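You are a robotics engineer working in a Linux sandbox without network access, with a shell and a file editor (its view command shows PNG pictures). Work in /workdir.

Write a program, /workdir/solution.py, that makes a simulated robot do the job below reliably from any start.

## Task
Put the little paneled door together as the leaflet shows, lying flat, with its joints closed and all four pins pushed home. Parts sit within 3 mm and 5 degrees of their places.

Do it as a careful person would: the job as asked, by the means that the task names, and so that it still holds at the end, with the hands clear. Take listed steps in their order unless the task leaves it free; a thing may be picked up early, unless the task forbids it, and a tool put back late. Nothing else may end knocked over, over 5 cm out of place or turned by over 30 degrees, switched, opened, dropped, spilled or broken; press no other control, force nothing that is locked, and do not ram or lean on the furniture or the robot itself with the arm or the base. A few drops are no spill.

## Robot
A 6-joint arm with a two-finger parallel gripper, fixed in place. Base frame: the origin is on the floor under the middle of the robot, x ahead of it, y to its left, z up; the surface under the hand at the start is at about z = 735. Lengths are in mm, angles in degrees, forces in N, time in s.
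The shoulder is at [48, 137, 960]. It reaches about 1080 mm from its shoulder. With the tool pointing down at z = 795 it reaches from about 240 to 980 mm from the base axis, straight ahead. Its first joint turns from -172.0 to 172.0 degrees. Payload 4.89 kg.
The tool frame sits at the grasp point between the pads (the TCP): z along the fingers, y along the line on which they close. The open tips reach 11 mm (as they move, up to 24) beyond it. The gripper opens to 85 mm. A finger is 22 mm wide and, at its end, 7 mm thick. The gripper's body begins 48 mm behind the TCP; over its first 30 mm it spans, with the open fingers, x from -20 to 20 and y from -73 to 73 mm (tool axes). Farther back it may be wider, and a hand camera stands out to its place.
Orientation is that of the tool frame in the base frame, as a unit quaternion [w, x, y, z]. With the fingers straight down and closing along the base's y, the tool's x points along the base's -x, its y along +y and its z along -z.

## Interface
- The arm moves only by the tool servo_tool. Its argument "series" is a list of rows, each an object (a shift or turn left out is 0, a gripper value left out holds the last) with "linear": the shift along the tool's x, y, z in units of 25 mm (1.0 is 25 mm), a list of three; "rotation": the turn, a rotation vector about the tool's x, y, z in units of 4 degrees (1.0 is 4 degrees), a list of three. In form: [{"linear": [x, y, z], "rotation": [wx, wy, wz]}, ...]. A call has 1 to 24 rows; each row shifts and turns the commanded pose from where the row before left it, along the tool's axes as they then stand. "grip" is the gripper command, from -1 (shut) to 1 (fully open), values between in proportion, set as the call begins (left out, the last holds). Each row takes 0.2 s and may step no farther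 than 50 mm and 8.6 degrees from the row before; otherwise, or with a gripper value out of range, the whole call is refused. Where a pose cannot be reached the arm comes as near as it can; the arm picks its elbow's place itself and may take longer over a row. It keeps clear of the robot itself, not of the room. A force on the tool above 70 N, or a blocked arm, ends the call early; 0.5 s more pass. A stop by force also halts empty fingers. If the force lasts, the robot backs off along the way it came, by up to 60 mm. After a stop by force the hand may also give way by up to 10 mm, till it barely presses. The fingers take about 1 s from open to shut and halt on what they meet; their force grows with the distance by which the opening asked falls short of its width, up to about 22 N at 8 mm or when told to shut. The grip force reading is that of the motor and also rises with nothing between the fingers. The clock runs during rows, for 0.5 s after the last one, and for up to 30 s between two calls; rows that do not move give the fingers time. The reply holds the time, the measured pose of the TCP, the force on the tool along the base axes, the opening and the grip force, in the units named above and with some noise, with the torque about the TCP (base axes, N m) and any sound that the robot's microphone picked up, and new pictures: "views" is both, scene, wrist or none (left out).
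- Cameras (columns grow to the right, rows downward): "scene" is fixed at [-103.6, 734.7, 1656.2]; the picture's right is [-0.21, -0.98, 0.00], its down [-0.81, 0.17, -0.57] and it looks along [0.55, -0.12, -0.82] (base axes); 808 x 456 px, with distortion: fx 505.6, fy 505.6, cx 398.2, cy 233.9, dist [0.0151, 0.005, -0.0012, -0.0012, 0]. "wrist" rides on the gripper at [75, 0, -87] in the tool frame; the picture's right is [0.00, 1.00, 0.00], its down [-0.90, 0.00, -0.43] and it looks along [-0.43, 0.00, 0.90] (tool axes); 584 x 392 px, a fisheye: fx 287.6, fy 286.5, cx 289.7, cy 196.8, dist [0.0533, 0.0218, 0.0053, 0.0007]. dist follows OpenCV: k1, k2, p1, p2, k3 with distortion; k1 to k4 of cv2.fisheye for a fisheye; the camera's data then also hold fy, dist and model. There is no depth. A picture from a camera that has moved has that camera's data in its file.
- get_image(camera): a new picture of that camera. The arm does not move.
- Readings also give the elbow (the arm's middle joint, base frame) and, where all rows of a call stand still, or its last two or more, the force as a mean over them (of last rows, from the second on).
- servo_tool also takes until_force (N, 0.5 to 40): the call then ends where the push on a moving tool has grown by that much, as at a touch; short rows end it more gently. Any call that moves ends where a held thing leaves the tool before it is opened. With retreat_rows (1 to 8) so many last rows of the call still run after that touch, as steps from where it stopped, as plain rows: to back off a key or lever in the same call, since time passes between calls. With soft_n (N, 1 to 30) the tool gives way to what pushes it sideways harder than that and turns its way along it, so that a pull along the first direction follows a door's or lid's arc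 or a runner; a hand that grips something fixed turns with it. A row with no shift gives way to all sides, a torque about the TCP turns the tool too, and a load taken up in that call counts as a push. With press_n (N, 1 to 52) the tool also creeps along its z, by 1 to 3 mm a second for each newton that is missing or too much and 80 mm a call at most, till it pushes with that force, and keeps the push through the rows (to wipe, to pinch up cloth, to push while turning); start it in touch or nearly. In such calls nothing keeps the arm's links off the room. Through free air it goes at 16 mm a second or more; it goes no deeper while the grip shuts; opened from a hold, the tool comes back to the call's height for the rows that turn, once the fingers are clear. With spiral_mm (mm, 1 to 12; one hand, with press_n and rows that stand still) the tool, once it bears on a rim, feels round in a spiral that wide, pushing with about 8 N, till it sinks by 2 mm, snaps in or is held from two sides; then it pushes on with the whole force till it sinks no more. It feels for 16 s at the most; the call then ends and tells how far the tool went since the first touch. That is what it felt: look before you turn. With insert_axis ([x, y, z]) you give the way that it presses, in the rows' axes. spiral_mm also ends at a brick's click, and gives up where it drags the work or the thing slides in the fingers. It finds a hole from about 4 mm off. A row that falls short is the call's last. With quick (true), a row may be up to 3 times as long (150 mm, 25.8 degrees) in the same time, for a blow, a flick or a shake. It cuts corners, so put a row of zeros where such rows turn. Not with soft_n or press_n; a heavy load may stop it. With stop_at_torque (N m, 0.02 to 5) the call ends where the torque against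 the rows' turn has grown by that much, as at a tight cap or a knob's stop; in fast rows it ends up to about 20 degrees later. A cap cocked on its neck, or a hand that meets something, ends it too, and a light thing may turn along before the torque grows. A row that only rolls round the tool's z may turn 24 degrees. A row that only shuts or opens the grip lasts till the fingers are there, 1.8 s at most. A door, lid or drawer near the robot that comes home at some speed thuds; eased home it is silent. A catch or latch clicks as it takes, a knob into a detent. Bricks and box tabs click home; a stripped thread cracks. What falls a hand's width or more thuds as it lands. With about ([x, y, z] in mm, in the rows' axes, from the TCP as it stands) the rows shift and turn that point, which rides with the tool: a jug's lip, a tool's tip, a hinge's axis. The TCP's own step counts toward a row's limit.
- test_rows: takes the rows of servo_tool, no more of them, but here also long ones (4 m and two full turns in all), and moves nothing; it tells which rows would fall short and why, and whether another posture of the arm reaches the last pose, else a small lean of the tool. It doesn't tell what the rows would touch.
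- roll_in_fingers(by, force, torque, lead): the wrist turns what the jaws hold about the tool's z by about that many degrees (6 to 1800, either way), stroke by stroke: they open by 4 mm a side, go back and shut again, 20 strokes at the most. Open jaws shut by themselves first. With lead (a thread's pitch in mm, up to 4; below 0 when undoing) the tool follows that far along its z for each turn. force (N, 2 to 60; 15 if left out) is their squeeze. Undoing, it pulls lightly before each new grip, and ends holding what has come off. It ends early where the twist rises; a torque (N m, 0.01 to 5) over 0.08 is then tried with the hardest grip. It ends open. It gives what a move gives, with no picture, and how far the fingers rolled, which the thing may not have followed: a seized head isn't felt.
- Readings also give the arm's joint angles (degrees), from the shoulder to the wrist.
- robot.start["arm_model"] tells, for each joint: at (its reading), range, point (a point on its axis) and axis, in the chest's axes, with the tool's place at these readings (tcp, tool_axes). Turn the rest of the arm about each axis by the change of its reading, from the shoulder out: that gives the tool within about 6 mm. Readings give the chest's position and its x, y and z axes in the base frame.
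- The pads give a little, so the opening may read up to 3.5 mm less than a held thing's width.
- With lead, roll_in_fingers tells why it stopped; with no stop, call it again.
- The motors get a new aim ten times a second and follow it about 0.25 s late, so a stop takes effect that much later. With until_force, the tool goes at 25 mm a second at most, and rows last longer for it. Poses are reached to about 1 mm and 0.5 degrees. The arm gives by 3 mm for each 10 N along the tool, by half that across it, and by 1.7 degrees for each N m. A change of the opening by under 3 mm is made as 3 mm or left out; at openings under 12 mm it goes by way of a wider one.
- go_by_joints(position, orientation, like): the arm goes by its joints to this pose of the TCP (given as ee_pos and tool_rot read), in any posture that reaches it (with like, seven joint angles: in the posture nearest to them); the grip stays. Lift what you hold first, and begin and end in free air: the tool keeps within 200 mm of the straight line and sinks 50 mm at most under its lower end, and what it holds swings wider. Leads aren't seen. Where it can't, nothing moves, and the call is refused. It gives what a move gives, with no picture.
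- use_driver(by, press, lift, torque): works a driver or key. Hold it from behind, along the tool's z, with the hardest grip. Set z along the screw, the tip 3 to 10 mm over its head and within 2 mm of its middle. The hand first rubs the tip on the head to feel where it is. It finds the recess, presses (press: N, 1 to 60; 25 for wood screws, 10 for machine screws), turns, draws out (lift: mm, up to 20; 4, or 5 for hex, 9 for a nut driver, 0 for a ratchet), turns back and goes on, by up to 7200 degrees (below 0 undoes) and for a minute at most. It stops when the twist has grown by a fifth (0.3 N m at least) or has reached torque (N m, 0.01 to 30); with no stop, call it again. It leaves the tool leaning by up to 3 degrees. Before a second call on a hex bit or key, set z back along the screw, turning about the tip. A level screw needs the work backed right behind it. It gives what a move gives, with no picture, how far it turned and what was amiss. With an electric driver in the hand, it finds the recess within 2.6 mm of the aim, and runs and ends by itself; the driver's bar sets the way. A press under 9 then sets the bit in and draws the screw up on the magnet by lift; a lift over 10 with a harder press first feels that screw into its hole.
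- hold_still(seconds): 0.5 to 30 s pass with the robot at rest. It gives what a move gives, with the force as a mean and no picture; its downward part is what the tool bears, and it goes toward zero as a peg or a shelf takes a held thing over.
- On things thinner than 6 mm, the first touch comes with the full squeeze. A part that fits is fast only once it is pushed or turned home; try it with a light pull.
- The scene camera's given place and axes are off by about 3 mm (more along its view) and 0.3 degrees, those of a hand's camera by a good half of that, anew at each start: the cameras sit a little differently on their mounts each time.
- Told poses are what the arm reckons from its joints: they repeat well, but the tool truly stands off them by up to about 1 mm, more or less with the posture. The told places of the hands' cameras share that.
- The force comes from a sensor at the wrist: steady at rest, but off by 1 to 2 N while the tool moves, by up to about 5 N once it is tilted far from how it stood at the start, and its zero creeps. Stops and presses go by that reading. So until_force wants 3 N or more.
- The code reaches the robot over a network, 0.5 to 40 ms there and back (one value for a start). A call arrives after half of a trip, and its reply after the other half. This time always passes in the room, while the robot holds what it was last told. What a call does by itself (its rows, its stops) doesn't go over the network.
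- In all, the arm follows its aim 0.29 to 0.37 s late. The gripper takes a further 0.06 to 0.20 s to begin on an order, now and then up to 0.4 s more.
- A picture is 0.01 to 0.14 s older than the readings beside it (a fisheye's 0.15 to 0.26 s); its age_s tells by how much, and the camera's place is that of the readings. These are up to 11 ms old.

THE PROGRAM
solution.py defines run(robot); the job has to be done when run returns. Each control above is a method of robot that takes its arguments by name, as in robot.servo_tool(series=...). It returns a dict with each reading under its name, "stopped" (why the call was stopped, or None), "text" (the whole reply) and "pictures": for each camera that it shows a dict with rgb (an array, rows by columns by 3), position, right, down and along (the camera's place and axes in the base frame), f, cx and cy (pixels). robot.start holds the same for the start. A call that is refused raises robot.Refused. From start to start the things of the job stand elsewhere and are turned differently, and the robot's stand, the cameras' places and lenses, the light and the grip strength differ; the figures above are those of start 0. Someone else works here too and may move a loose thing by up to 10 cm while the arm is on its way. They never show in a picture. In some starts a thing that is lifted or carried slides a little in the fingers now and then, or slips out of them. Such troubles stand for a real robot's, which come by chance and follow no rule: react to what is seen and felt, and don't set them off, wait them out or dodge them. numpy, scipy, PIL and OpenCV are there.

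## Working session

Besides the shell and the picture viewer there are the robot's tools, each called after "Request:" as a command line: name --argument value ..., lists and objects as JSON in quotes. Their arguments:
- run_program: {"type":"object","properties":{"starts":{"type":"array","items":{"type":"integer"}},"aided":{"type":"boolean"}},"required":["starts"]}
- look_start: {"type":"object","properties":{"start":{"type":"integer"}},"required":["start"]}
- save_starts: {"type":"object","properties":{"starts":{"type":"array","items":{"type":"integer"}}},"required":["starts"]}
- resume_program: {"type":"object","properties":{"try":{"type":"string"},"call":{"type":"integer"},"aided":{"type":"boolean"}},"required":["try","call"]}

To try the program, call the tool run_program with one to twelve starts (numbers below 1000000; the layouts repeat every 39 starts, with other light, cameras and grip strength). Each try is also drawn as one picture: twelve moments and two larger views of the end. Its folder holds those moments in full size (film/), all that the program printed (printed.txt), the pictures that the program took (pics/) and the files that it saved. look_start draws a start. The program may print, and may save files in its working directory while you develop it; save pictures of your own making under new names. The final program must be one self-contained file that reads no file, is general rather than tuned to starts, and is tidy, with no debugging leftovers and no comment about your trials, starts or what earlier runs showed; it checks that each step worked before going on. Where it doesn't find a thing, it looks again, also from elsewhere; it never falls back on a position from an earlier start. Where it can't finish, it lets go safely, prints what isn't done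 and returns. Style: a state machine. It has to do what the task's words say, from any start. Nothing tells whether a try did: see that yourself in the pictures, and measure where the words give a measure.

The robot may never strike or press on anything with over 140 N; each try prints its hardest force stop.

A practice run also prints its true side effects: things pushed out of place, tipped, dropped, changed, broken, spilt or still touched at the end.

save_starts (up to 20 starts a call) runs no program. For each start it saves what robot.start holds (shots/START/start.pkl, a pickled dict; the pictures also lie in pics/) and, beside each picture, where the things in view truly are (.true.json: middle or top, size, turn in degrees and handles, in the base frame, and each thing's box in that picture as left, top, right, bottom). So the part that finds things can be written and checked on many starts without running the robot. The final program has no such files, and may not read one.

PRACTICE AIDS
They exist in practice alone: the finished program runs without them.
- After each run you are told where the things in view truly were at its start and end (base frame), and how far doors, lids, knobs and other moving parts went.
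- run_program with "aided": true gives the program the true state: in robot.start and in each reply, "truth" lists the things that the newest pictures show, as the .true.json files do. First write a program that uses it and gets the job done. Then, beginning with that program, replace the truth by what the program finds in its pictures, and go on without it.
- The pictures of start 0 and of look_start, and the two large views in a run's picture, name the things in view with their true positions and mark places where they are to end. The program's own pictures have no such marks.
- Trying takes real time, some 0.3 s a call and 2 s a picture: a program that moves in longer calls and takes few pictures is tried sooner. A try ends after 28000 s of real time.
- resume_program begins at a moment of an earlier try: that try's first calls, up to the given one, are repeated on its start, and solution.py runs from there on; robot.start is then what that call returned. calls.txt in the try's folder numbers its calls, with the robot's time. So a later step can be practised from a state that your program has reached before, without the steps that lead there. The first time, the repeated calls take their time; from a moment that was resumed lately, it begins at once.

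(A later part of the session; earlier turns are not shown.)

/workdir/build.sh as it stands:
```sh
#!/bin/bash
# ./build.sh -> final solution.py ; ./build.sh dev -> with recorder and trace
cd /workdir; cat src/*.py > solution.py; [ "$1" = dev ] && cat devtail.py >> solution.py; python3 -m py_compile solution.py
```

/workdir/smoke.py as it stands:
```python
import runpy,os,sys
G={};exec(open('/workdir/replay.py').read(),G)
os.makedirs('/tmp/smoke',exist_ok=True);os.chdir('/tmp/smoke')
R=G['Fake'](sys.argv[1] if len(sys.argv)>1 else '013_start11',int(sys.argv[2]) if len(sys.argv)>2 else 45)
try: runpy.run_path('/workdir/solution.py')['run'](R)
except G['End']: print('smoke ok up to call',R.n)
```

```bash
cd /workdir; cat src/80_job.py
```

```text
# ----------------------------------------------------------------------------------------------
# The job
# ----------------------------------------------------------------------------------------------

# The camera's x, y and z over the door's home, and the hand's turn and lean.
SURVEY = [(0, -170, 380, 0, -15), (-240, -150, 300, 25, -10), (-200, -120, 280, -80, -20), (0, -60, 210, 0, -10),
          (0, -260, 250, 0, -10), (200, -120, 280, 80, -20), (240, -150, 300, -25, -10)]
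WIDER_SURVEY = [(-330, -260, 240, 40, 0), (-330, -60, 260, 0, 25), (-60, -110, 330, 70, 10), (-90, -30, 300, -90, -10),
                (90, -30, 300, 90, -10), (310, 0, 280, 0, 10), (300, -270, 240, -40, 0)]


class State(enum.Enum):
    LOCATE = "finding the work place"
    SURVEY = "finding the parts"
    RECOVER = "laying a fallen part flat"
    HINGE_STILE = "laying the hinge stile against the batten"
    RAILS = "fitting the three rails"
    HINGE_PINS = "pinning the hinge side"
    PANELS = "sliding in the two panels"
    KNOB_STILE = "fitting the knob stile"
    KNOB_PINS = "pinning the knob side"
    INSPECT = "checking the door"
    DONE = "done"


class Job:
    """The state machine.  Each handler does one action, or finds its step done, and names the next state."""

    PATIENCE, MAX_ACTIONS = 10, 400

    def __init__(self, robot):
        self.robot = robot
        self.worker = Worker(robot)
        self.arm, self.bench, self.planner = self.worker.arm, self.worker.bench, self.worker.planner
        self.inspected = False
        self.handlers = {
            State.LOCATE: self.locate,
            State.SURVEY: self.survey,
            State.RECOVER: self.recover,
            State.HINGE_STILE: lambda: self.fit_parts([HINGE_SLOT], State.RAILS),
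            State.RAILS: lambda: self.fit_parts(RAIL_SLOTS, State.HINGE_PINS),
            State.HINGE_PINS: lambda: self.fit_pins(HINGE_STILE, State.PANELS),
            State.PANELS: lambda: self.fit_parts(PANEL_SLOTS, State.KNOB_STILE),
            State.KNOB_STILE: lambda: self.fit_parts([KNOB_SLOT], State.KNOB_PINS),
            State.KNOB_PINS: lambda: self.fit_pins(KNOB_STILE, State.INSPECT),
            State.INSPECT: self.inspect,
        }

    def run(self):
        """Runs until the door is done, or until PATIENCE setbacks have come with no progress between them."""
        state, setbacks, least_left = State.LOCATE, 0, np.inf
        for _ in range(self.MAX_ACTIONS):
            try:
                state = self.handlers[state]()
            except Exception as trouble:  # whatever went wrong, the hand must come clear
                print(f"While {state.value}: {trouble}.")
                with contextlib.suppress(self.robot.Refused):
                    self.worker.come_clear()
                self.inspected, setbacks = False, setbacks + 1
                if setbacks == self.PATIENCE:
                    break
                state = State.SURVEY if self.bench.home else State.LOCATE
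            if len(self.undone()) < least_left:
                setbacks, least_left = 0, len(self.undone())
            if state is State.DONE:
                print("The door is put together.")
                return
        print("Not done:", ", ".join(self.undone()))

    def undone(self):
        parts = [slot.kind.name for slot in [HINGE_SLOT] + SLOTS if not self.bench.part_in(slot)]
        return parts + ["pin"] * (STOCK[PIN] - sum(pin.slot is not None for pin in self.bench.all(PIN)))

    def camera_at(self, frame, x, y, z, turn, lean):
        """The hand that has its camera there, or as near to there as the arm reaches."""
        place, base = frame([x, y, z]), self.arm.kinematics.base
        outward = unit((place - base) * [1, 1, 0])
        hands = [Hand(place, frame.yaw + 90 + turn + twist, lean).placing(CAMERA_PLACE, place + shift * outward)
                 for twist in (0, 30, -30) for shift in sorted(range(-300, 301, 10), key=abs)]
        return next((hand for hand in hands if self.arm.kinematics.reaches(hand) and (
            self.bench.leaflet is None or min(self.planner.gaps([hand], FULL_OPENING).values()) > 10)), None)

    def locate(self):
        """Finds the job's green mat with the scene camera, and the batten on it from high above."""
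        bench, base = self.bench, self.arm.kinematics.base
        scene = View(self.robot.get_image(camera="scene")["pictures"]["scene"])
        room = Chart(flat(0, 0, BENCH_HEIGHT), (-1200, 1400), (-1300, 1300), 10.0)
        green = cv2.GaussianBlur(room.layers([scene], ["mat"], 0.0)["mat"], (0, 0), 15)
        middle = room.points[green > 0.6 * green.max()].mean(0)
        frame = flat(*middle, self.arm.kinematics.bearing(middle) - 90)
        bench.chart, views = Chart(frame, (-450, 450), (-400, 400), 2.0), []
        for x, y in ((0, -40), (-140, 20), (140, 20), (0, -200), (0, 140)):
            hand = self.camera_at(frame, x, y, 410, 0, -15)
            if hand:
                self.worker.go(hand, opening=FULL_OPENING)
                views.append(self.worker.view())
                bench.search(views, LIKELY, [HINGE_STILE, BATTEN])
            if bench.all(BATTEN):
                bench.adopt(base)
                bench.leaflet = Thing(LEAFLET, bench.home * flat(0, 60))
                return State.SURVEY
        raise Setback("the batten is not to be seen")

    def survey(self):
        """Finds every part, from further places if need be, and settles what is in doubt."""
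        bench, views = self.bench, []
        for places, least in ((SURVEY, LIKELY), (WIDER_SURVEY, UNLIKELY)):
            for hand in filter(None, (self.camera_at(bench.home, *place) for place in places)):
                self.worker.travel(hand)
                views.append(self.worker.view())
            if bench.mount is None:
                self.measure_camera(views)
            bench.forget(*bench.update(views))
            bench.forget(*bench.doubtful())
            bench.search(views, PLAIN)
            for kind in STOCK:
                self.find(kind, views, least)
            bench.map_room(views)
            if bench.fallen():
                return State.RECOVER
            if not bench.missing() and not bench.doubtful():
                break
        if set(bench.missing()) - {PIN}:
            raise Setback(f"the {bench.missing()[0].name} is not to be seen")
        for rail in bench.all(END_RAIL):
            self.examine_groove(rail)
        return State.HINGE_STILE

    def measure_camera(self, views):
        """Measures how the camera sits on the hand from the flat parts, which all the pictures share."""
        bench = self.bench
        bench.search(views, LIKELY)
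        bench.mount = calibrate(bench.things, views)
        bench.adopt(self.arm.kinematics.base)
        bench.find_leaflet(views)
        bench.things = bench.all(BATTEN)
        self.arm.centre_on_pads(np.clip(np.median([pad_offset(view) for view in views]), -1.5, 1.5))

    def find(self, kind, views, least):
        """Follows up the guesses at missing things of a kind; all but a plainly upright pin get a close look."""
        bench = self.bench
        for score, thing in bench.guesses(kind, views, least) if kind in bench.missing() else ():
            if score > PLAIN and thing.pose.tilt < 15 and thing.freedom in (STANDING, SOCKETED):
                bench.admit(score, thing)
            elif bench.has_room_for(thing):
                with contextlib.suppress(NoVantage):
                    self.worker.examine(thing)

    def recover(self):
        """Takes a part that has come to rest on other things, or on its edge, one action further."""
        if not self.bench.fallen():
            return State.SURVEY
        part = max(self.bench.fallen(), key=lambda thing: thing.middle[2])
        self.park(part, [thing for thing in self.bench.besides(part) if thing.distance(part.bulk).min() < 4])
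        return State.RECOVER

    def examine_groove(self, rail):
        """Looks at an end rail from the side until it is clear which side has the groove."""
        for side in (1, -1, 1):
            if rail.groove_evidence > 0.9 or rail.slot:
                return
            outward = side * rail.pose.axes[:, 1]
            self.worker.look(self.planner.vantage(rail.middle + 21 * outward,
                                                  lambda eye: 200 * (eye @ outward) / (eye @ eye)), rail)

    def fit_parts(self, slots, following):
        """Takes the flat parts of one of the leaflet's steps one action further."""
        bench = self.bench
        choices = [(slot, part, bench.in_lane(slot, part), slot.lined_up(bench.frame_of(slot), part))
                   for slot in slots if not bench.part_in(slot) for part in bench.all(slot.kind) if part.slot is None]
        choices = [choice for choice in choices if choice[3] or not bench.joined(choice[1])]
        if not choices:
            return following
        slot, part, in_way, lined_up = min(choices, key=lambda choice: (
            not choice[3], len(choice[2]), norm(bench.home.local(choice[1].pose.p) - choice[0].pose.p)))
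        if in_way:
            self.park(in_way[0])
        elif lined_up:
            self.advance(part, slot)
        else:
            self.bring(part, [Target(pose) for pose in slot.poses(bench.frame_of(slot), slot.run_up)])
        return State.HINGE_STILE

    def advance(self, part, slot):
        """Moves a part that lies before its slot further in: in the fingers where they have room."""
        frame, grasp = self.bench.frame_of(slot), None
        if slot.error(frame, part)[1] > slot.push_length + 6:
            grasp = self.planner.transfer(part, [Target(slot.nearest(frame, part, slot.push_length))])
        if grasp is None:
            self.push_home(part, slot)
        elif grasp.blockers:
            self.park(grasp.blockers[0], (part,))
        else:
            self.worker.slide(grasp, slot)

    def push_home(self, part, slot):
        """Pushes a part the rest of the way into its slot with the fingertips."""
        bench, frame = self.bench, self.bench.frame_of(slot)
        short, way = slot.error(frame, part)[1], frame.axes[:, 1]
        opening = min(FULL_OPENING, 2 * slot.half_width - 40)
        hand, in_way = self.planner.shove(part, way, short, opening)
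        if not hand:
            raise Setback(f"the {part.kind.name} cannot be reached to push it in")
        if in_way:
            return self.park(in_way[0], (part,))
        self.worker.push(part, hand, way, short + (0.3 if part.kind is PANEL else bench.overtravel()), opening)
        frame = bench.frame_of(slot)
        if slot.error(frame, part)[1] > short - 1 and part.slot is None:
            if not slot.seats(frame, part, slack=1.5):
                raise Setback(f"the {part.kind.name} does not go further in")
            part.slot = slot

    def fit_pins(self, kind, following):
        """Takes the pins of one stile one action further."""
        bench = self.bench
        for index, rail_slot in enumerate(PINNED_SLOTS):
            hole = Target.hole(bench.one(kind), index)
            pin = bench.pin_in(hole.socket)
            if pin is None and not bench.loose_pins():
                raise Setback("a pin is not to be seen")
            if pin is None:
                self.bring(min(bench.loose_pins(), key=lambda pin: norm(pin.pose.p - hole.pose.p)), [hole])
                return State.HINGE_STILE
            if pin.slot is None:
                self.worker.press(pin)
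                if pin.slot is None:
                    joint = KNOB_SLOT if kind is KNOB_STILE else rail_slot
                    self.push_home(bench.part_in(joint), joint)
                    raise Setback("a pin does not go home")
                return State.HINGE_STILE
        return following

    def bring(self, thing, targets, fixed=(), parking=False):
        """Moves a thing to one of the targets, or does the first thing that this calls for."""
        grasp = self.planner.transfer(thing, targets, fixed)
        if grasp is None and thing.kind is not PIN and not self.planner.grasps(thing, fixed):
            self.rake(thing, fixed)
        elif grasp is None and not parking:
            self.park(thing, fixed)
        elif grasp is None:
            raise Setback(f"there is no way to move the {thing.kind.name}")
        elif grasp.blockers:
            self.park(grasp.blockers[0], (thing, *fixed))
        elif grasp.target.socket:
            self.worker.plug(grasp)
        else:
            self.worker.carry(grasp, parking)

    def park(self, thing, fixed=()):
        """Gets a thing out of the way; a pin that cannot be stood up from where it is gets a better place to lie."""
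        targets = self.planner.parking(thing)
        if thing.kind is PIN and not self.planner.transfer(thing, targets, fixed):
            targets = self.planner.layings(thing)
        self.bring(thing, targets, fixed, parking=True)

    def rake(self, thing, fixed):
        """Draws a flat part that lies beyond the reach of a grasp nearer with the fingertips."""
        inward = unit((self.arm.kinematics.base - thing.pose.p) * [1, 1, 0])
        ways = [sign * thing.pose.axes[:, axis] for axis in (0, 1) for sign in (1, -1)]
        for way, distance in itertools.product(sorted(ways, key=lambda way: -way @ inward)[:2], (70, 45, 20)):
            swept = np.vstack([thing.bulk + along * way for along in np.linspace(8, distance + 8, 8)])
            in_way = [other for other in self.bench.obstacles(thing) if other.distance(swept).min() < 2]
            hand, beside = self.planner.shove(thing, way, distance, 36)
            in_way += beside
            if hand and not in_way:
                return self.worker.push(thing, hand, way, distance, 36)
            if hand and set(self.bench.loose()).difference(fixed).issuperset(in_way):
                return self.park(in_way[0], (thing, *fixed))
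        raise Setback(f"the {thing.kind.name} is out of reach")

    def inspect(self):
        """Looks the finished door over from above, which also leaves the hand clear of it."""
        if self.inspected:
            return State.DONE
        for place in ((0, -90, 250, 0, -10), (0, -200, 300, 0, -10)):
            self.worker.look(self.camera_at(self.bench.home, *place))
        self.inspected = True
        return State.HINGE_STILE


def run(robot):
    Job(robot).run()
```

```bash
cd /workdir; export OMP_NUM_THREADS=1 OPENBLAS_NUM_THREADS=1; rm -rf src_bak_057; cp -r src src_bak_057; ./build.sh; cp solution.py final_058.py; md5sum solution.py; wc -l solution.py; awk 'length>120' solution.py | wc -l; grep -n -i -E "open\(|pickle|truth|imwrite|debug|trace|start [0-9]|trial" solution.py | head; timeout 500 python3 smoke.py 057_start330 40 2>&1 | tail -3
```

```text
dfa4133ab7b97ccc59ffd343edc60d83  solution.py
2325 solution.py
0
smoke ok up to call 40
```

Request:
run_program --starts '[342,343,344,345,346,347,348,349,350,351,352,353]'

```text
start 342: the program ran to its end; ended at 579 s after 294 calls; force stops 0; side effects: none; picture: runs/058_start342/film.png
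truly, at the start (base frame, mm): knob stile middle [723.0, 385.0, 756.0], turned 47.0 degrees; drilled end rail middle [482.0, 664.0, 746.0], turned -55.0 degrees; drilled end rail middle [805.0, 306.0, 746.0], turned -129.0 degrees; double-grooved rail middle [699.0, 233.0, 746.0], turned 122.0 degrees; raised panel middle [500.0, 825.0, 746.0], turned -54.0 degrees; raised panel middle [562.0, 460.0, 746.0], turned 76.0 degrees; walnut pin middle [399.0, 513.0, 751.0], turned -9.0 degrees; walnut pin middle [299.0, 724.0, 751.0], turned 125.0 degrees; walnut pin middle [416.0, 747.0, 751.0], turned 10.0 degrees; walnut pin middle [452.0, 712.0, 751.0], turned 126.0 degrees; turned spacer middle [759.0, 116.0, 755.0], turned -51.0 degrees; turned spacer middle [792.0, 51.0, 755.0], turned -51.0 degrees; large drill bushing middle [843.0, 159.0, 757.0], turned -51.0 degrees; small drill bushing middle [869.0, 126.0, 757.0], turned -51.0 degrees; medium drill bushing middle [864.0, 203.0, 757.0], turned -51.0 degrees
truly, at the end (base frame, mm): knob stile middle [548.0, 494.0, 756.0], turned 129.0 degrees; drilled end rail middle [543.0, 605.0, 746.0], turned -51.0 degrees; drilled end rail middle [655.0, 464.0, 746.0], turned 129.0 degrees; double-grooved rail middle [599.0, 535.0, 746.0], turned 129.0 degrees; raised panel middle [572.0, 570.0, 746.0], turned -52.0 degrees; raised panel middle [627.0, 499.0, 746.0], turned 128.0 degrees; walnut pin middle [702.0, 502.0, 753.0], turned -15.0 degrees; walnut pin middle [608.0, 427.0, 753.0], turned 103.0 degrees; walnut pin middle [496.0, 567.0, 753.0], turned -13.0 degrees; walnut pin middle [590.0, 642.0, 753.0], turned 119.0 degrees; hinge stile middle [650.0, 575.0, 746.0], turned -51.0 degrees; pin holder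 middle [339.0, 604.0, 750.0], turned -51.0 degrees; leaflet middle [829.0, 639.0, 868.0], turned -50.0 degrees
truly, parts that move: brown mailer right inner wall turns from 90 (shut) to 0 (open) degrees: -0 at the start, -0 to -0 on the way, -0 at the end; brown mailer right wall top turns from 90 (shut) to 0 (open) degrees: -0 at the start, -0 to -0 on the way, -0 at the end; brown mailer right lid wing turns from 90 (shut) to 0 (open) degrees: 0 at the start, 0 to 0 on the way, 0 at the end; brown mailer right back ear turns from 90 (shut) to 0 (open) degrees: 0 at the start, 0 to 0 on the way, 0 at the end; brown mailer right outer wall turns from 90 (shut) to 0 (open) degrees: -0 at the start, -0 to -0 on the way, -0 at the end
While sliding in the two panels: the fingers do not get hold of the panel.
The door is put together.

start 343: the program ran to its end; ended at 599 s after 296 calls; force stops 0; side effects: none; picture: runs/058_start343/film.png
truly, at the start (base frame, mm): knob stile middle [411.0, 613.0, 756.0], turned -49.0 degrees; drilled end rail middle [362.0, 804.0, 746.0], turned 28.0 degrees; drilled end rail middle [709.0, 394.0, 746.0], turned -59.0 degrees; double-grooved rail middle [558.0, 429.0, 746.0], turned -26.0 degrees; raised panel middle [372.0, 957.0, 746.0], turned -48.0 degrees; raised panel middle [404.0, 452.0, 746.0], turned -112.0 degrees; walnut pin middle [255.0, 861.0, 751.0], turned -32.0 degrees; walnut pin middle [207.0, 661.0, 751.0], turned 61.0 degrees; walnut pin middle [294.0, 607.0, 751.0], turned 103.0 degrees; walnut pin middle [155.0, 786.0, 751.0], turned -123.0 degrees; turned spacer middle [653.0, 222.0, 755.0], turned -51.0 degrees; turned spacer middle [686.0, 157.0, 755.0], turned -51.0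 degrees; large drill bushing middle [737.0, 265.0, 757.0], turned -51.0 degrees; small drill bushing middle [763.0, 232.0, 757.0], turned -51.0 degrees; medium drill bushing middle [758.0, 309.0, 757.0], turned -51.0 degrees; bushing holder middle [767.0, 263.0, 748.0], turned -51.0 degrees
truly, at the end (base frame, mm): knob stile middle [442.0, 600.0, 756.0], turned 129.0 degrees; drilled end rail middle [437.0, 711.0, 746.0], turned -51.0 degrees; drilled end rail middle [549.0, 570.0, 746.0], turned 129.0 degrees; double-grooved rail middle [493.0, 641.0, 746.0], turned -51.0 degrees; raised panel middle [465.0, 676.0, 746.0], turned -51.0 degrees; raised panel middle [521.0, 605.0, 746.0], turned -51.0 degrees; walnut pin middle [483.0, 749.0, 753.0], turned -67.0 degrees; walnut pin middle [390.0, 674.0, 753.0], turned 54.0 degrees; walnut pin middle [596.0, 608.0, 753.0], turned 82.0 degrees; walnut pin middle [502.0, 533.0, 753.0], turned -160.0 degrees; hinge stile middle [544.0, 682.0, 746.0], turned -51.0 degrees; pin holder middle [233.0, 710.0, 750.0], turned -51.0 degrees; leaflet middle [714.0, 773.0, 868.0], turned -54.0 degrees
truly, parts that move: brown mailer right inner wall turns from 90 (shut) to 0 (open) degrees: -0 at the start, -0 to -0 on the way, -0 at the end; brown mailer right wall top turns from 90 (shut) to 0 (open) degrees: -0 at the start, -0 to -0 on the way, -0 at the end; brown mailer right lid wing turns from 90 (shut) to 0 (open) degrees: 0 at the start, 0 to 0 on the way, 0 at the end; brown mailer right outer wall turns from 90 (shut) to 0 (open) degrees: -0 at the start, -0 to -0 on the way, -0 at the end
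The door is put together.

start 344: the program ran to its end; ended at 604 s after 315 calls; force stops 0; side effects: none; picture: runs/058_start344/film.png
truly, at the start (base frame, mm): knob stile middle [557.0, 405.0, 756.0], turned -54.0 degrees; drilled end rail middle [516.0, 703.0, 746.0], turned -51.0 degrees; drilled end rail middle [765.0, 273.0, 746.0], turned -25.0 degrees; double-grooved rail middle [812.0, 467.0, 746.0], turned 154.0 degrees; raised panel middle [437.0, 766.0, 746.0], turned -126.0 degrees; raised panel middle [625.0, 510.0, 746.0], turned -144.0 degrees; walnut pin middle [606.0, 767.0, 751.0], turned -159.0 degrees; walnut pin middle [468.0, 396.0, 751.0], turned -78.0 degrees; walnut pin middle [563.0, 638.0, 751.0], turned 74.0 degrees; walnut pin middle [530.0, 589.0, 751.0], turned 59.0 degrees; pin holder middle [374.0, 639.0, 750.0], turned -51.0 degrees
truly, at the end (base frame, mm): knob stile middle [583.0, 530.0, 756.0], turned 129.0 degrees; drilled end rail middle [578.0, 641.0, 746.0], turned -51.0 degrees; drilled end rail middle [690.0, 500.0, 746.0], turned 129.0 degrees; double-grooved rail middle [634.0, 571.0, 746.0], turned 129.0 degrees; raised panel middle [606.0, 605.0, 746.0], turned 129.0 degrees; raised panel middle [662.0, 536.0, 746.0], turned -51.0 degrees; walnut pin middle [737.0, 538.0, 753.0], turned -165.0 degrees; walnut pin middle [643.0, 463.0, 753.0], turned -69.0 degrees; walnut pin middle [625.0, 678.0, 753.0], turned 61.0 degrees; walnut pin middle [531.0, 604.0, 753.0], turned 60.0 degrees; hinge stile middle [685.0, 611.0, 746.0], turned -51.0 degrees; pin holder middle [374.0, 639.0, 750.0], turned -52.0 degrees; leaflet middle [761.0, 825.0, 868.0], turned -52.0 degrees
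truly, parts that move: brown mailer right inner wall turns from 90 (shut) to 0 (open) degrees: -0 at the start, -0 to -0 on the way, -0 at the end; brown mailer right wall top turns from 90 (shut) to 0 (open) degrees: -0 at the start, -0 to -0 on the way, -0 at the end
The door is put together.

start 345: the program ran to its end; ended at 697 s after 355 calls; force stops 0; side effects: none; picture: runs/058_start345/film.png
truly, at the start (base frame, mm): knob stile middle [374.0, 449.0, 756.0], turned 7.0 degrees; drilled end rail middle [344.0, 687.0, 746.0], turned -53.0 degrees; drilled end rail middle [475.0, 273.0, 746.0], turned 162.0 degrees; double-grooved rail middle [666.0, 369.0, 746.0], turned -155.0 degrees; raised panel middle [332.0, 864.0, 746.0], turned -109.0 degrees; raised panel middle [609.0, 231.0, 746.0], turned -7.0 degrees; walnut pin middle [184.0, 711.0, 751.0], turned 174.0 degrees; walnut pin middle [142.0, 655.0, 751.0], turned -164.0 degrees; walnut pin middle [237.0, 710.0, 751.0], turned 51.0 degrees; walnut pin middle [285.0, 585.0, 751.0], turned 149.0 degrees; pin holder middle [197.0, 604.0, 750.0], turned -51.0 degrees; hinge stile middle [507.0, 576.0, 746.0], turned -51.0 degrees
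truly, at the end (base frame, mm): knob stile middle [407.0, 493.0, 756.0], turned 129.0 degrees; drilled end rail middle [401.0, 605.0, 746.0], turned -51.0 degrees; drilled end rail middle [514.0, 464.0, 746.0], turned 129.0 degrees; double-grooved rail middle [458.0, 535.0, 746.0], turned -51.0 degrees; raised panel middle [431.0, 570.0, 746.0], turned -51.0 degrees; raised panel middle [486.0, 500.0, 746.0], turned -51.0 degrees; walnut pin middle [448.0, 643.0, 753.0], turned 138.0 degrees; walnut pin middle [467.0, 426.0, 753.0], turned 160.0 degrees; walnut pin middle [561.0, 502.0, 753.0], turned 29.0 degrees; walnut pin middle [354.0, 566.0, 753.0], turned 116.0 degrees; hinge stile middle [508.0, 576.0, 746.0], turned -51.0 degrees; pin holder middle [198.0, 603.0, 750.0], turned -51.0 degrees; leaflet middle [648.0, 707.0, 868.0], turned -47.0 degrees
truly, parts that move: brown mailer right inner wall turns from 90 (shut) to 0 (open) degrees: -0 at the start, -0 to -0 on the way, -0 at the end; brown mailer right wall top turns from 90 (shut) to 0 (open) degrees: -0 at the start, -0 to -0 on the way, -0 at the end; brown mailer right outer wall turns from 90 (shut) to 0 (open) degrees: -0 at the start, -0 to -0 on the way, -0 at the end; brown mailer right front ear turns from 90 (shut) to 0 (open) degrees: -0 at the start, -0 to -0 on the way, -0 at the end
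While fitting the three rails: a move ended early (stopped in row 3: the held thing left the tool; the commanded pose is now the measured one).
While fitting the three rails: a move ended early (stopped in row 4: the held thing left the tool; the commanded pose is now the measured one).
While sliding in the two panels: the fingers do not get hold of the panel.
The door is put together.

start 346: the program ran to its end; ended at 626 s after 325 calls; force stops 0; side effects: none; picture: runs/058_start346/film.png
truly, at the start (base frame, mm): knob stile middle [461.0, 333.0, 756.0], turned -141.0 degrees; drilled end rail middle [345.0, 653.0, 746.0], turned -30.0 degrees; drilled end rail middle [605.0, 164.0, 746.0], turned -40.0 degrees; double-grooved rail middle [663.0, 353.0, 746.0], turned -66.0 degrees; raised panel middle [404.0, 541.0, 746.0], turned 68.0 degrees; raised panel middle [501.0, 253.0, 746.0], turned -49.0 degrees; walnut pin middle [519.0, 814.0, 751.0], turned -128.0 degrees; walnut pin middle [225.0, 685.0, 751.0], turned -117.0 degrees; walnut pin middle [425.0, 434.0, 751.0], turned -60.0 degrees; walnut pin middle [171.0, 682.0, 751.0], turned 61.0 degrees; turned spacer middle [653.0, 81.0, 755.0], turned -51.0 degrees; large drill bushing middle [737.0, 124.0, 757.0], turned -51.0 degrees; medium drill bushing middle [758.0, 168.0, 757.0], turned -51.0 degrees; small drill bushing middle [763.0, 91.0, 757.0], turned -51.0 degrees; turned spacer middle [686.0, 15.0, 755.0], turned -51.0 degrees; small drill bushing middle [785.0, 135.0, 757.0], turned -52.0 degrees
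truly, at the end (base frame, mm): knob stile middle [442.0, 459.0, 756.0], turned 129.0 degrees; drilled end rail middle [436.0, 571.0, 746.0], turned -51.0 degrees; drilled end rail middle [549.0, 430.0, 746.0], turned 129.0 degrees; double-grooved rail middle [493.0, 500.0, 746.0], turned -51.0 degrees; raised panel middle [464.0, 534.0, 746.0], turned 128.0 degrees; raised panel middle [521.0, 465.0, 746.0], turned -51.0 degrees; walnut pin middle [595.0, 467.0, 753.0], turned -86.0 degrees; walnut pin middle [483.0, 608.0, 753.0], turned -122.0 degrees; walnut pin middle [389.0, 533.0, 753.0], turned -43.0 degrees; walnut pin middle [502.0, 392.0, 753.0], turned 26.0 degrees; hinge stile middle [543.0, 541.0, 746.0], turned -51.0 degrees; pin holder middle [232.0, 568.0, 750.0], turned -51.0 degrees; leaflet middle [703.0, 640.0, 868.0], turned -53.0 degrees
truly, parts that move: brown mailer right inner wall turns from 90 (shut) to 0 (open) degrees: -0 at the start, -0 to -0 on the way, -0 at the end; brown mailer right wall top turns from 90 (shut) to 0 (open) degrees: -0 at the start, -0 to -0 on the way, -0 at the end; brown mailer right lid wing turns from 90 (shut) to 0 (open) degrees: 0 at the start, 0 to 0 on the way, 0 at the end; brown mailer right outer wall turns from 90 (shut) to 0 (open) degrees: -0 at the start, -0 to -0 on the way, -0 at the end; brown mailer right back ear turns from 90 (shut) to 0 (open) degrees: 0 at the start, 0 to 0 on the way, 0 at the end
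While sliding in the two panels: a move ended early (stopped in row 6: the held thing left the tool; the commanded pose is now the measured one).
The door is put together.

start 347: the program ran to its end; ended at 651 s after 341 calls; force stops 0; side effects: none; picture: runs/058_start347/film.png
truly, at the start (base frame, mm): knob stile middle [271.0, 459.0, 756.0], turned 132.0 degrees; drilled end rail middle [299.0, 609.0, 746.0], turned 155.0 degrees; drilled end rail middle [498.0, 251.0, 746.0], turned -82.0 degrees; double-grooved rail middle [606.0, 395.0, 746.0], turned -136.0 degrees; raised panel middle [326.0, 847.0, 746.0], turned 169.0 degrees; raised panel middle [401.0, 515.0, 746.0], turned -132.0 degrees; walnut pin middle [384.0, 439.0, 751.0], turned 108.0 degrees; walnut pin middle [233.0, 779.0, 751.0], turned 16.0 degrees; walnut pin middle [83.0, 659.0, 751.0], turned -134.0 degrees; walnut pin middle [221.0, 689.0, 751.0], turned 12.0 degrees; hinge stile middle [472.0, 611.0, 746.0], turned -51.0 degrees; pin holder middle [162.0, 639.0, 750.0], turned -51.0 degrees; leaflet middle [632.0, 715.0, 868.0], turned -46.0 degrees
truly, at the end (base frame, mm): knob stile middle [371.0, 529.0, 756.0], turned 129.0 degrees; drilled end rail middle [366.0, 640.0, 746.0], turned -51.0 degrees; drilled end rail middle [478.0, 500.0, 746.0], turned 129.0 degrees; double-grooved rail middle [422.0, 570.0, 746.0], turned -51.0 degrees; raised panel middle [395.0, 605.0, 746.0], turned 129.0 degrees; raised panel middle [451.0, 535.0, 746.0], turned -51.0 degrees; walnut pin middle [319.0, 603.0, 753.0], turned -174.0 degrees; walnut pin middle [413.0, 678.0, 753.0], turned -21.0 degrees; walnut pin middle [432.0, 463.0, 753.0],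 turned 144.0 degrees; walnut pin middle [525.0, 537.0, 753.0], turned -9.0 degrees; hinge stile middle [473.0, 611.0, 746.0], turned -51.0 degrees; pin holder middle [161.0, 639.0, 750.0], turned -52.0 degrees; leaflet middle [632.0, 715.0, 868.0], turned -46.0 degrees
truly, parts that move: brown mailer right inner wall turns from 90 (shut) to 0 (open) degrees: -0 at the start, -0 to -0 on the way, -0 at the end; brown mailer right wall top turns from 90 (shut) to 0 (open) degrees: -0 at the start, -0 to -0 on the way, -0 at the end; brown mailer right outer wall turns from 90 (shut) to 0 (open) degrees: -0 at the start, -0 to -0 on the way, -0 at the end; brown mailer right front ear turns from 90 (shut) to 0 (open) degrees: -0 at the start, -0 to -0 on the way, -0 at the end
While fitting the three rails: the fingers do not get hold of the end rail.
The door is put together.

start 348: the program ran to its end; ended at 579 s after 306 calls; force stops 0; side effects: none; picture: runs/058_start348/film.png
truly, at the start (base frame, mm): knob stile middle [380.0, 413.0, 756.0], turned 116.0 degrees; drilled end rail middle [431.0, 697.0, 746.0], turned -67.0 degrees; drilled end rail middle [728.0, 313.0, 746.0], turned 33.0 degrees; double-grooved rail middle [589.0, 364.0, 746.0], turned -39.0 degrees; raised panel middle [281.0, 750.0, 746.0], turned 139.0 degrees; raised panel middle [528.0, 455.0, 746.0], turned 72.0 degrees; walnut pin middle [176.0, 653.0, 751.0], turned 20.0 degrees; walnut pin middle [485.0, 872.0, 751.0], turned -2.0 degrees; walnut pin middle [450.0, 573.0, 751.0], turned -159.0 degrees; walnut pin middle [223.0, 661.0, 751.0], turned -96.0 degrees; pin holder middle [268.0, 604.0, 750.0], turned -51.0 degrees; cherry sample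 middle [183.0, 855.0, 743.0], turned -55.0 degrees; brown mailer right inner wall middle [89.0, 904.0, 736.0], turned to -0.0 degrees (shut 90.0, open 0.0); brown mailer right front ear middle [-12.0, 908.0, 736.0], turned to -0.0 degrees (shut 90.0, open 0.0); brown mailer right wall top middle [71.0, 927.0, 736.0], turned to -0.0 degrees (shut 90.0, open 0.0)
truly, at the end (base frame, mm): knob stile middle [477.0, 495.0, 756.0], turned 129.0 degrees; drilled end rail middle [472.0, 606.0, 746.0], turned -51.0 degrees; drilled end rail middle [584.0, 465.0, 746.0], turned 129.0 degrees; double-grooved rail middle [528.0, 535.0, 746.0], turned -51.0 degrees; raised panel middle [557.0, 501.0, 746.0], turned 128.0 degrees; raised panel middle [501.0, 571.0, 746.0], turned 129.0 degrees; walnut pin middle [537.0, 428.0, 753.0], turned -16.0 degrees; walnut pin middle [631.0, 502.0, 753.0], turned -9.0 degrees; walnut pin middle [518.0, 643.0, 753.0], turned -154.0 degrees; walnut pin middle [425.0, 568.0, 753.0], turned -148.0 degrees; hinge stile middle [579.0, 576.0, 746.0], turned -51.0 degrees; pin holder middle [268.0, 604.0, 750.0], turned -52.0 degrees; leaflet middle [715.0, 722.0, 868.0], turned -53.0 degrees
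truly, parts that move: brown mailer right inner wall turns from 90 (shut) to 0 (open) degrees: -0 at the start, -0 to -0 on the way, -0 at the end; brown mailer right front ear turns from 90 (shut) to 0 (open) degrees: -0 at the start, -0 to -0 on the way, -0 at the end; brown mailer right wall top turns from 90 (shut) to 0 (open) degrees: -0 at the start, -0 to -0 on the way, -0 at the end; brown mailer right lid wing turns from 90 (shut) to 0 (open) degrees: 0 at the start, 0 to 0 on the way, 0 at the end; brown mailer right outer wall turns from 90 (shut) to 0 (open) degrees: -0 at the start, -0 to -0 on the way, -0 at the end; brown mailer right back ear turns from 90 (shut) to 0 (open) degrees: 0 at the start, 0 to 0 on the way, 0 at the end
The door is put together.

start 349: the program ran to its end; ended at 695 s after 348 calls; force stops 0; side effects: none; picture: runs/058_start349/film.png
truly, at the start (base frame, mm): knob stile middle [396.0, 444.0, 756.0], turned -48.0 degrees; drilled end rail middle [444.0, 566.0, 746.0], turned 26.0 degrees; drilled end rail middle [730.0, 357.0, 746.0], turned -56.0 degrees; double-grooved rail middle [587.0, 430.0, 746.0], turned -113.0 degrees; raised panel middle [458.0, 722.0, 746.0], turned -156.0 degrees; raised panel middle [561.0, 255.0, 746.0], turned -137.0 degrees; walnut pin middle [240.0, 480.0, 742.0], turned -155.0 degrees; walnut pin middle [139.0, 664.0, 751.0], turned -118.0 degrees; walnut pin middle [287.0, 701.0, 751.0], turned 118.0 degrees; walnut pin middle [491.0, 317.0, 751.0], turned 124.0 degrees; pin holder middle [254.0, 600.0, 750.0], turned -56.0 degrees; hinge stile middle [578.0, 576.0, 746.0], turned -51.0 degrees
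truly, at the end (base frame, mm): knob stile middle [477.0, 495.0, 756.0], turned 129.0 degrees; drilled end rail middle [472.0, 606.0, 746.0], turned -51.0 degrees; drilled end rail middle [584.0, 465.0, 746.0], turned 129.0 degrees; double-grooved rail middle [528.0, 535.0, 746.0], turned -51.0 degrees; raised panel middle [501.0, 571.0, 746.0], turned 129.0 degrees; raised panel middle [557.0, 501.0, 746.0], turned -51.0 degrees; walnut pin middle [425.0, 569.0, 753.0], turned -156.0 degrees; walnut pin middle [537.0, 427.0, 753.0], turned -154.0 degrees; walnut pin middle [519.0, 643.0, 753.0], turned 96.0 degrees; walnut pin middle [631.0, 502.0, 753.0], turned 147.0 degrees; hinge stile middle [579.0, 576.0, 746.0], turned -51.0 degrees; pin holder middle [254.0, 600.0, 750.0], turned -56.0 degrees; leaflet middle [702.0, 749.0, 868.0], turned -51.0 degrees
truly, parts that move: brown mailer right inner wall turns from 90 (shut) to 0 (open) degrees: -0 at the start, -0 to -0 on the way, -0 at the end; brown mailer right wall top turns from 90 (shut) to 0 (open) degrees: -0 at the start, -0 to -0 on the way, -0 at the end; brown mailer right front ear turns from 90 (shut) to 0 (open) degrees: -0 at the start, -0 to -0 on the way, -0 at the end; brown mailer right outer wall turns from 90 (shut) to 0 (open) degrees: -0 at the start, -0 to -0 on the way, -0 at the end
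While fitting the three rails: a move ended early (stopped in row 4: the held thing left the tool; the commanded pose is now the measured one).
While fitting the three rails: the fingers meet something on their way down.
The door is put together.

start 350: the program ran to its end; ended at 1221 s after 564 calls; force stops 0; side effects: none; picture: runs/058_start350/film.png
truly, at the start (base frame, mm): knob stile middle [434.0, 287.0, 756.0], turned -39.0 degrees; drilled end rail middle [310.0, 604.0, 746.0], turned 46.0 degrees; drilled end rail middle [620.0, 273.0, 746.0], turned 170.0 degrees; double-grooved rail middle [585.0, 420.0, 746.0], turned -48.0 degrees; raised panel middle [299.0, 727.0, 746.0], turned 34.0 degrees; raised panel middle [431.0, 442.0, 746.0], turned 8.0 degrees; walnut pin middle [391.0, 611.0, 751.0], turned 75.0 degrees; walnut pin middle [267.0, 544.0, 751.0], turned 112.0 degrees; walnut pin middle [197.0, 740.0, 751.0], turned 44.0 degrees; walnut pin middle [169.0, 708.0, 751.0], turned -49.0 degrees; pin holder middle [197.0, 604.0, 750.0], turned -51.0 degrees
truly, at the end (base frame, mm): knob stile middle [406.0, 495.0, 756.0], turned 129.0 degrees; drilled end rail middle [401.0, 606.0, 746.0], turned -52.0 degrees; drilled end rail middle [513.0, 465.0, 746.0], turned 129.0 degrees; double-grooved rail middle [457.0, 535.0, 746.0], turned -52.0 degrees; raised panel middle [430.0, 571.0, 746.0], turned -52.0 degrees; raised panel middle [485.0, 500.0, 746.0], turned -51.0 degrees; walnut pin middle [448.0, 643.0, 753.0], turned 2.0 degrees; walnut pin middle [560.0, 503.0, 753.0], turned 90.0 degrees; walnut pin middle [466.0, 428.0, 753.0], turned 28.0 degrees; walnut pin middle [354.0, 568.0, 753.0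], turned -85.0 degrees; hinge stile middle [508.0, 576.0, 746.0], turned -51.0 degrees; pin holder middle [197.0, 604.0, 750.0], turned -51.0 degrees; leaflet middle [652.0, 646.0, 868.0], turned -47.0 degrees
truly, parts that move: brown mailer right inner wall turns from 90 (shut) to 0 (open) degrees: -0 at the start, -0 to -0 on the way, -0 at the end; brown mailer right wall top turns from 90 (shut) to 0 (open) degrees: -0 at the start, -0 to -0 on the way, -0 at the end; brown mailer right outer wall turns from 90 (shut) to 0 (open) degrees: -0 at the start, -0 to -0 on the way, -0 at the end
While fitting the three rails: a move ended early (stopped in row 4: the held thing left the tool; the commanded pose is now the measured one).
While fitting the three rails: a move ended early (stopped in row 4: the held thing left the tool; the commanded pose is now the measured one).
While fitting the three rails: a move ended early (stopped in row 4: the held thing left the tool; the commanded pose is now the measured one).
While fitting the three rails: the fingers meet something on their way down.
While pinning the hinge side: a move ended early (stopped in row 14: the held thing left the tool; the commanded pose is now the measured one).
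While pinning the hinge side: a move ended early (stopped in row 10: the held thing left the tool; the commanded pose is now the measured one).
While pinning the hinge side: the pin is not in the fingers.
While pinning the hinge side: a move ended early (stopped in row 15: the held thing left the tool; the commanded pose is now the measured one).
While pinning the knob side: a move ended early (stopped in row 16: the held thing left the tool; the commanded pose is now the measured one).
The door is put together.

start 351: the program ran to its end; ended at 602 s after 310 calls; force stops 0; side effects: none; picture: runs/058_start351/film.png
truly, at the start (base frame, mm): knob stile middle [492.0, 579.0, 756.0], turned -138.0 degrees; drilled end rail middle [394.0, 835.0, 746.0], turned -43.0 degrees; drilled end rail middle [728.0, 525.0, 746.0], turned -10.0 degrees; double-grooved rail middle [612.0, 589.0, 746.0], turned -58.0 degrees; raised panel middle [285.0, 953.0, 746.0], turned 62.0 degrees; raised panel middle [552.0, 393.0, 746.0], turned 16.0 degrees; walnut pin middle [425.0, 610.0, 751.0], turned -23.0 degrees; walnut pin middle [241.0, 665.0, 751.0], turned 123.0 degrees; walnut pin middle [347.0, 642.0, 751.0], turned 156.0 degrees; walnut pin middle [323.0, 615.0, 751.0], turned -24.0 degrees
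truly, at the end (base frame, mm): knob stile middle [442.0, 670.0, 756.0], turned 128.0 degrees; drilled end rail middle [437.0, 782.0, 746.0], turned -52.0 degrees; drilled end rail middle [549.0, 641.0, 746.0], turned 129.0 degrees; double-grooved rail middle [494.0, 711.0, 746.0], turned -52.0 degrees; raised panel middle [467.0, 746.0, 746.0], turned -51.0 degrees; raised panel middle [522.0, 676.0, 746.0], turned -51.0 degrees; walnut pin middle [484.0, 819.0, 753.0], turned -38.0 degrees; walnut pin middle [502.0, 603.0, 753.0], turned 101.0 degrees; walnut pin middle [596.0, 678.0, 753.0], turned 136.0 degrees; walnut pin middle [390.0, 744.0, 753.0], turned -48.0 degrees; hinge stile middle [544.0, 752.0, 746.0], turned -52.0 degrees; pin holder middle [233.0, 780.0, 750.0], turned -52.0 degrees; leaflet middle [660.0, 885.0, 868.0], turned -50.0 degrees
truly, parts that move: brown mailer right inner wall turns from 90 (shut) to 0 (open) degrees: -0 at the start, -0 to -0 on the way, -0 at the end; brown mailer right wall top turns from 90 (shut) to 0 (open) degrees: -0 at the start, -0 to -0 on the way, -0 at the end; brown mailer right back ear turns from 90 (shut) to 0 (open) degrees: 0 at the start, 0 to 0 on the way, 0 at the end; brown mailer right outer wall turns from 90 (shut) to 0 (open) degrees: -0 at the start, -0 to -0 on the way, -0 at the end
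The door is put together.

start 352: the program ran to its end; ended at 3656 s after 1412 calls; force stops 0; side effects: none; picture: runs/058_start352/film.png
truly, at the start (base frame, mm): knob stile middle [377.0, 450.0, 756.0], turned 124.0 degrees; drilled end rail middle [407.0, 552.0, 746.0], turned 50.0 degrees; drilled end rail middle [753.0, 318.0, 746.0], turned 1.0 degrees; double-grooved rail middle [602.0, 390.0, 746.0], turned -178.0 degrees; raised panel middle [250.0, 765.0, 746.0], turned 72.0 degrees; raised panel middle [541.0, 219.0, 746.0], turned -11.0 degrees; walnut pin middle [307.0, 689.0, 751.0], turned 135.0 degrees; walnut pin middle [407.0, 834.0, 751.0], turned -43.0 degrees; walnut pin middle [176.0, 687.0, 751.0], turned 45.0 degrees; walnut pin middle [480.0, 445.0, 751.0], turned -87.0 degrees; turned spacer middle [688.0, 116.0, 755.0], turned -51.0 degrees; hinge stile middle [578.0, 576.0, 746.0], turned -51.0 degrees; medium drill bushing middle [794.0, 203.0, 757.0], turned -51.0 degrees; large drill bushing middle [772.0, 159.0, 757.0], turned -51.0 degrees; small drill bushing middle [820.0, 170.0, 757.0], turned -51.0 degrees; bushing holder middle [803.0, 157.0, 748.0], turned -51.0 degrees
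truly, at the end (base frame, mm): knob stile middle [377.0, 450.0, 756.0], turned 124.0 degrees; drilled end rail middle [474.0, 602.0, 746.0], turned -53.0 degrees; drilled end rail middle [586.0, 461.0, 746.0], turned 126.0 degrees; double-grooved rail middle [530.0, 531.0, 746.0], turned 127.0 degrees; raised panel middle [250.0, 765.0, 746.0], turned 72.0 degrees; raised panel middle [541.0, 219.0, 746.0], turned -11.0 degrees; walnut pin middle [635.0, 497.0, 753.0], turned 113.0 degrees; walnut pin middle [523.0, 638.0, 753.0], turned 73.0 degrees; walnut pin middle [176.0, 687.0, 751.0], turned 45.0 degrees; walnut pin middle [322.0, 568.0, 742.0], turned 59.0 degrees; hinge stile middle [583.0, 571.0, 746.0], turned -51.0 degrees; leaflet middle [699.0, 730.0, 868.0], turned -50.0 degrees; pin holder middle [268.0, 604.0, 750.0], turned -51.0 degrees; medium drill bushing middle [794.0, 203.0, 757.0], turned -51.0 degrees
truly, parts that move: brown mailer right inner wall turns from 90 (shut) to 0 (open) degrees: -0 at the start, -0 to -0 on the way, -0 at the end; brown mailer right wall top turns from 90 (shut) to 0 (open) degrees: -0 at the start, -0 to -0 on the way, -0 at the end; brown mailer right front ear turns from 90 (shut) to 0 (open) degrees: -0 at the start, -0 to -0 on the way, -0 at the end; brown mailer right back ear turns from 90 (shut) to 0 (open) degrees: 0 at the start, 0 to 0 on the way, 0 at the end; brown mailer right outer wall turns from 90 (shut) to 0 (open) degrees: -0 at the start, -0 to -0 on the way, -0 at the end; brown mailer right lid wing turns from 90 (shut) to 0 (open) degrees: 0 at the start, 0 to 0 on the way, 0 at the end; brown mailer lid turns from 90 (shut) to 0 (open) degrees: -0 at the start, -0 to -0 on the way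, -0 at the end
While fitting the three rails: a move ended early (stopped in row 11: the held thing left the tool; the commanded pose is now the measured one).
While fitting the three rails: a move ended early (stopped in row 4: the held thing left the tool; the commanded pose is now the measured one).
While pinning the hinge side: a move ended early (stopped in row 9: the held thing left the tool; the commanded pose is now the measured one).
While pinning the hinge side: the end rail is not where it was.
While fitting the three rails: the middle rail does not go further in.
While fitting the three rails: the middle rail does not go further in.
While fitting the three rails: the end rail does not go further in.
While fitting the three rails: the middle rail does not go further in.
While fitting the three rails: the middle rail does not go further in.
While fitting the three rails: the end rail does not go further in.
While fitting the three rails: the middle rail does not go further in.
While fitting the three rails: the middle rail does not go further in.
Not done: middle rail, end rail, end rail, panel, panel, knob stile, pin, pin, pin, pin

start 353: the program ran to its end; ended at 607 s after 300 calls; force stops 0; side effects: none; picture: runs/058_start353/film.png
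truly, at the start (base frame, mm): knob stile middle [420.0, 489.0, 756.0], turned -134.0 degrees; drilled end rail middle [426.0, 669.0, 746.0], turned 124.0 degrees; drilled end rail middle [749.0, 278.0, 746.0], turned 124.0 degrees; double-grooved rail middle [666.0, 418.0, 746.0], turned -61.0 degrees; raised panel middle [355.0, 830.0, 746.0], turned 50.0 degrees; raised panel middle [495.0, 324.0, 746.0], turned 44.0 degrees; walnut pin middle [364.0, 525.0, 751.0], turned -73.0 degrees; walnut pin middle [543.0, 470.0, 751.0], turned 33.0 degrees; walnut pin middle [283.0, 485.0, 751.0], turned 132.0 degrees; walnut pin middle [280.0, 786.0, 751.0], turned 65.0 degrees; hinge stile middle [578.0, 576.0, 746.0], turned -51.0 degrees; pin holder middle [268.0, 604.0, 750.0], turned -51.0 degrees; turned spacer middle [688.0, 116.0, 755.0], turned -51.0 degrees
truly, at the end (base frame, mm): knob stile middle [478.0, 493.0, 756.0], turned 129.0 degrees; drilled end rail middle [473.0, 604.0, 746.0], turned -51.0 degrees; drilled end rail middle [585.0, 464.0, 746.0], turned 129.0 degrees; double-grooved rail middle [529.0, 534.0, 746.0], turned -51.0 degrees; raised panel middle [502.0, 569.0, 746.0], turned -52.0 degrees; raised panel middle [558.0, 499.0, 746.0], turned 128.0 degrees; walnut pin middle [426.0, 566.0, 753.0], turned -72.0 degrees; walnut pin middle [520.0, 642.0, 753.0], turned 53.0 degrees; walnut pin middle [632.0, 501.0, 753.0], turned 108.0 degrees; walnut pin middle [538.0, 426.0, 753.0], turned 44.0 degrees; hinge stile middle [580.0, 575.0, 746.0], turned -51.0 degrees; pin holder middle [268.0, 604.0, 750.0], turned -52.0 degrees; leaflet middle [692.0, 728.0, 868.0], turned -57.0 degrees
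truly, parts that move: brown mailer right inner wall turns from 90 (shut) to 0 (open) degrees: -0 at the start, -0 to -0 on the way, -0 at the end; brown mailer right wall top turns from 90 (shut) to 0 (open) degrees: -0 at the start, -0 to -0 on the way, -0 at the end; brown mailer right outer wall turns from 90 (shut) to 0 (open) degrees: -0 at the start, -0 to -0 on the way, -0 at the end; brown mailer right back ear turns from 90 (shut) to 0 (open) degrees: 0 at the start, 0 to 0 on the way, 0 at the end; brown mailer right lid wing turns from 90 (shut) to 0 (open) degrees: 0 at the start, 0 to 0 on the way, 0 at the end
The door is put together.
```

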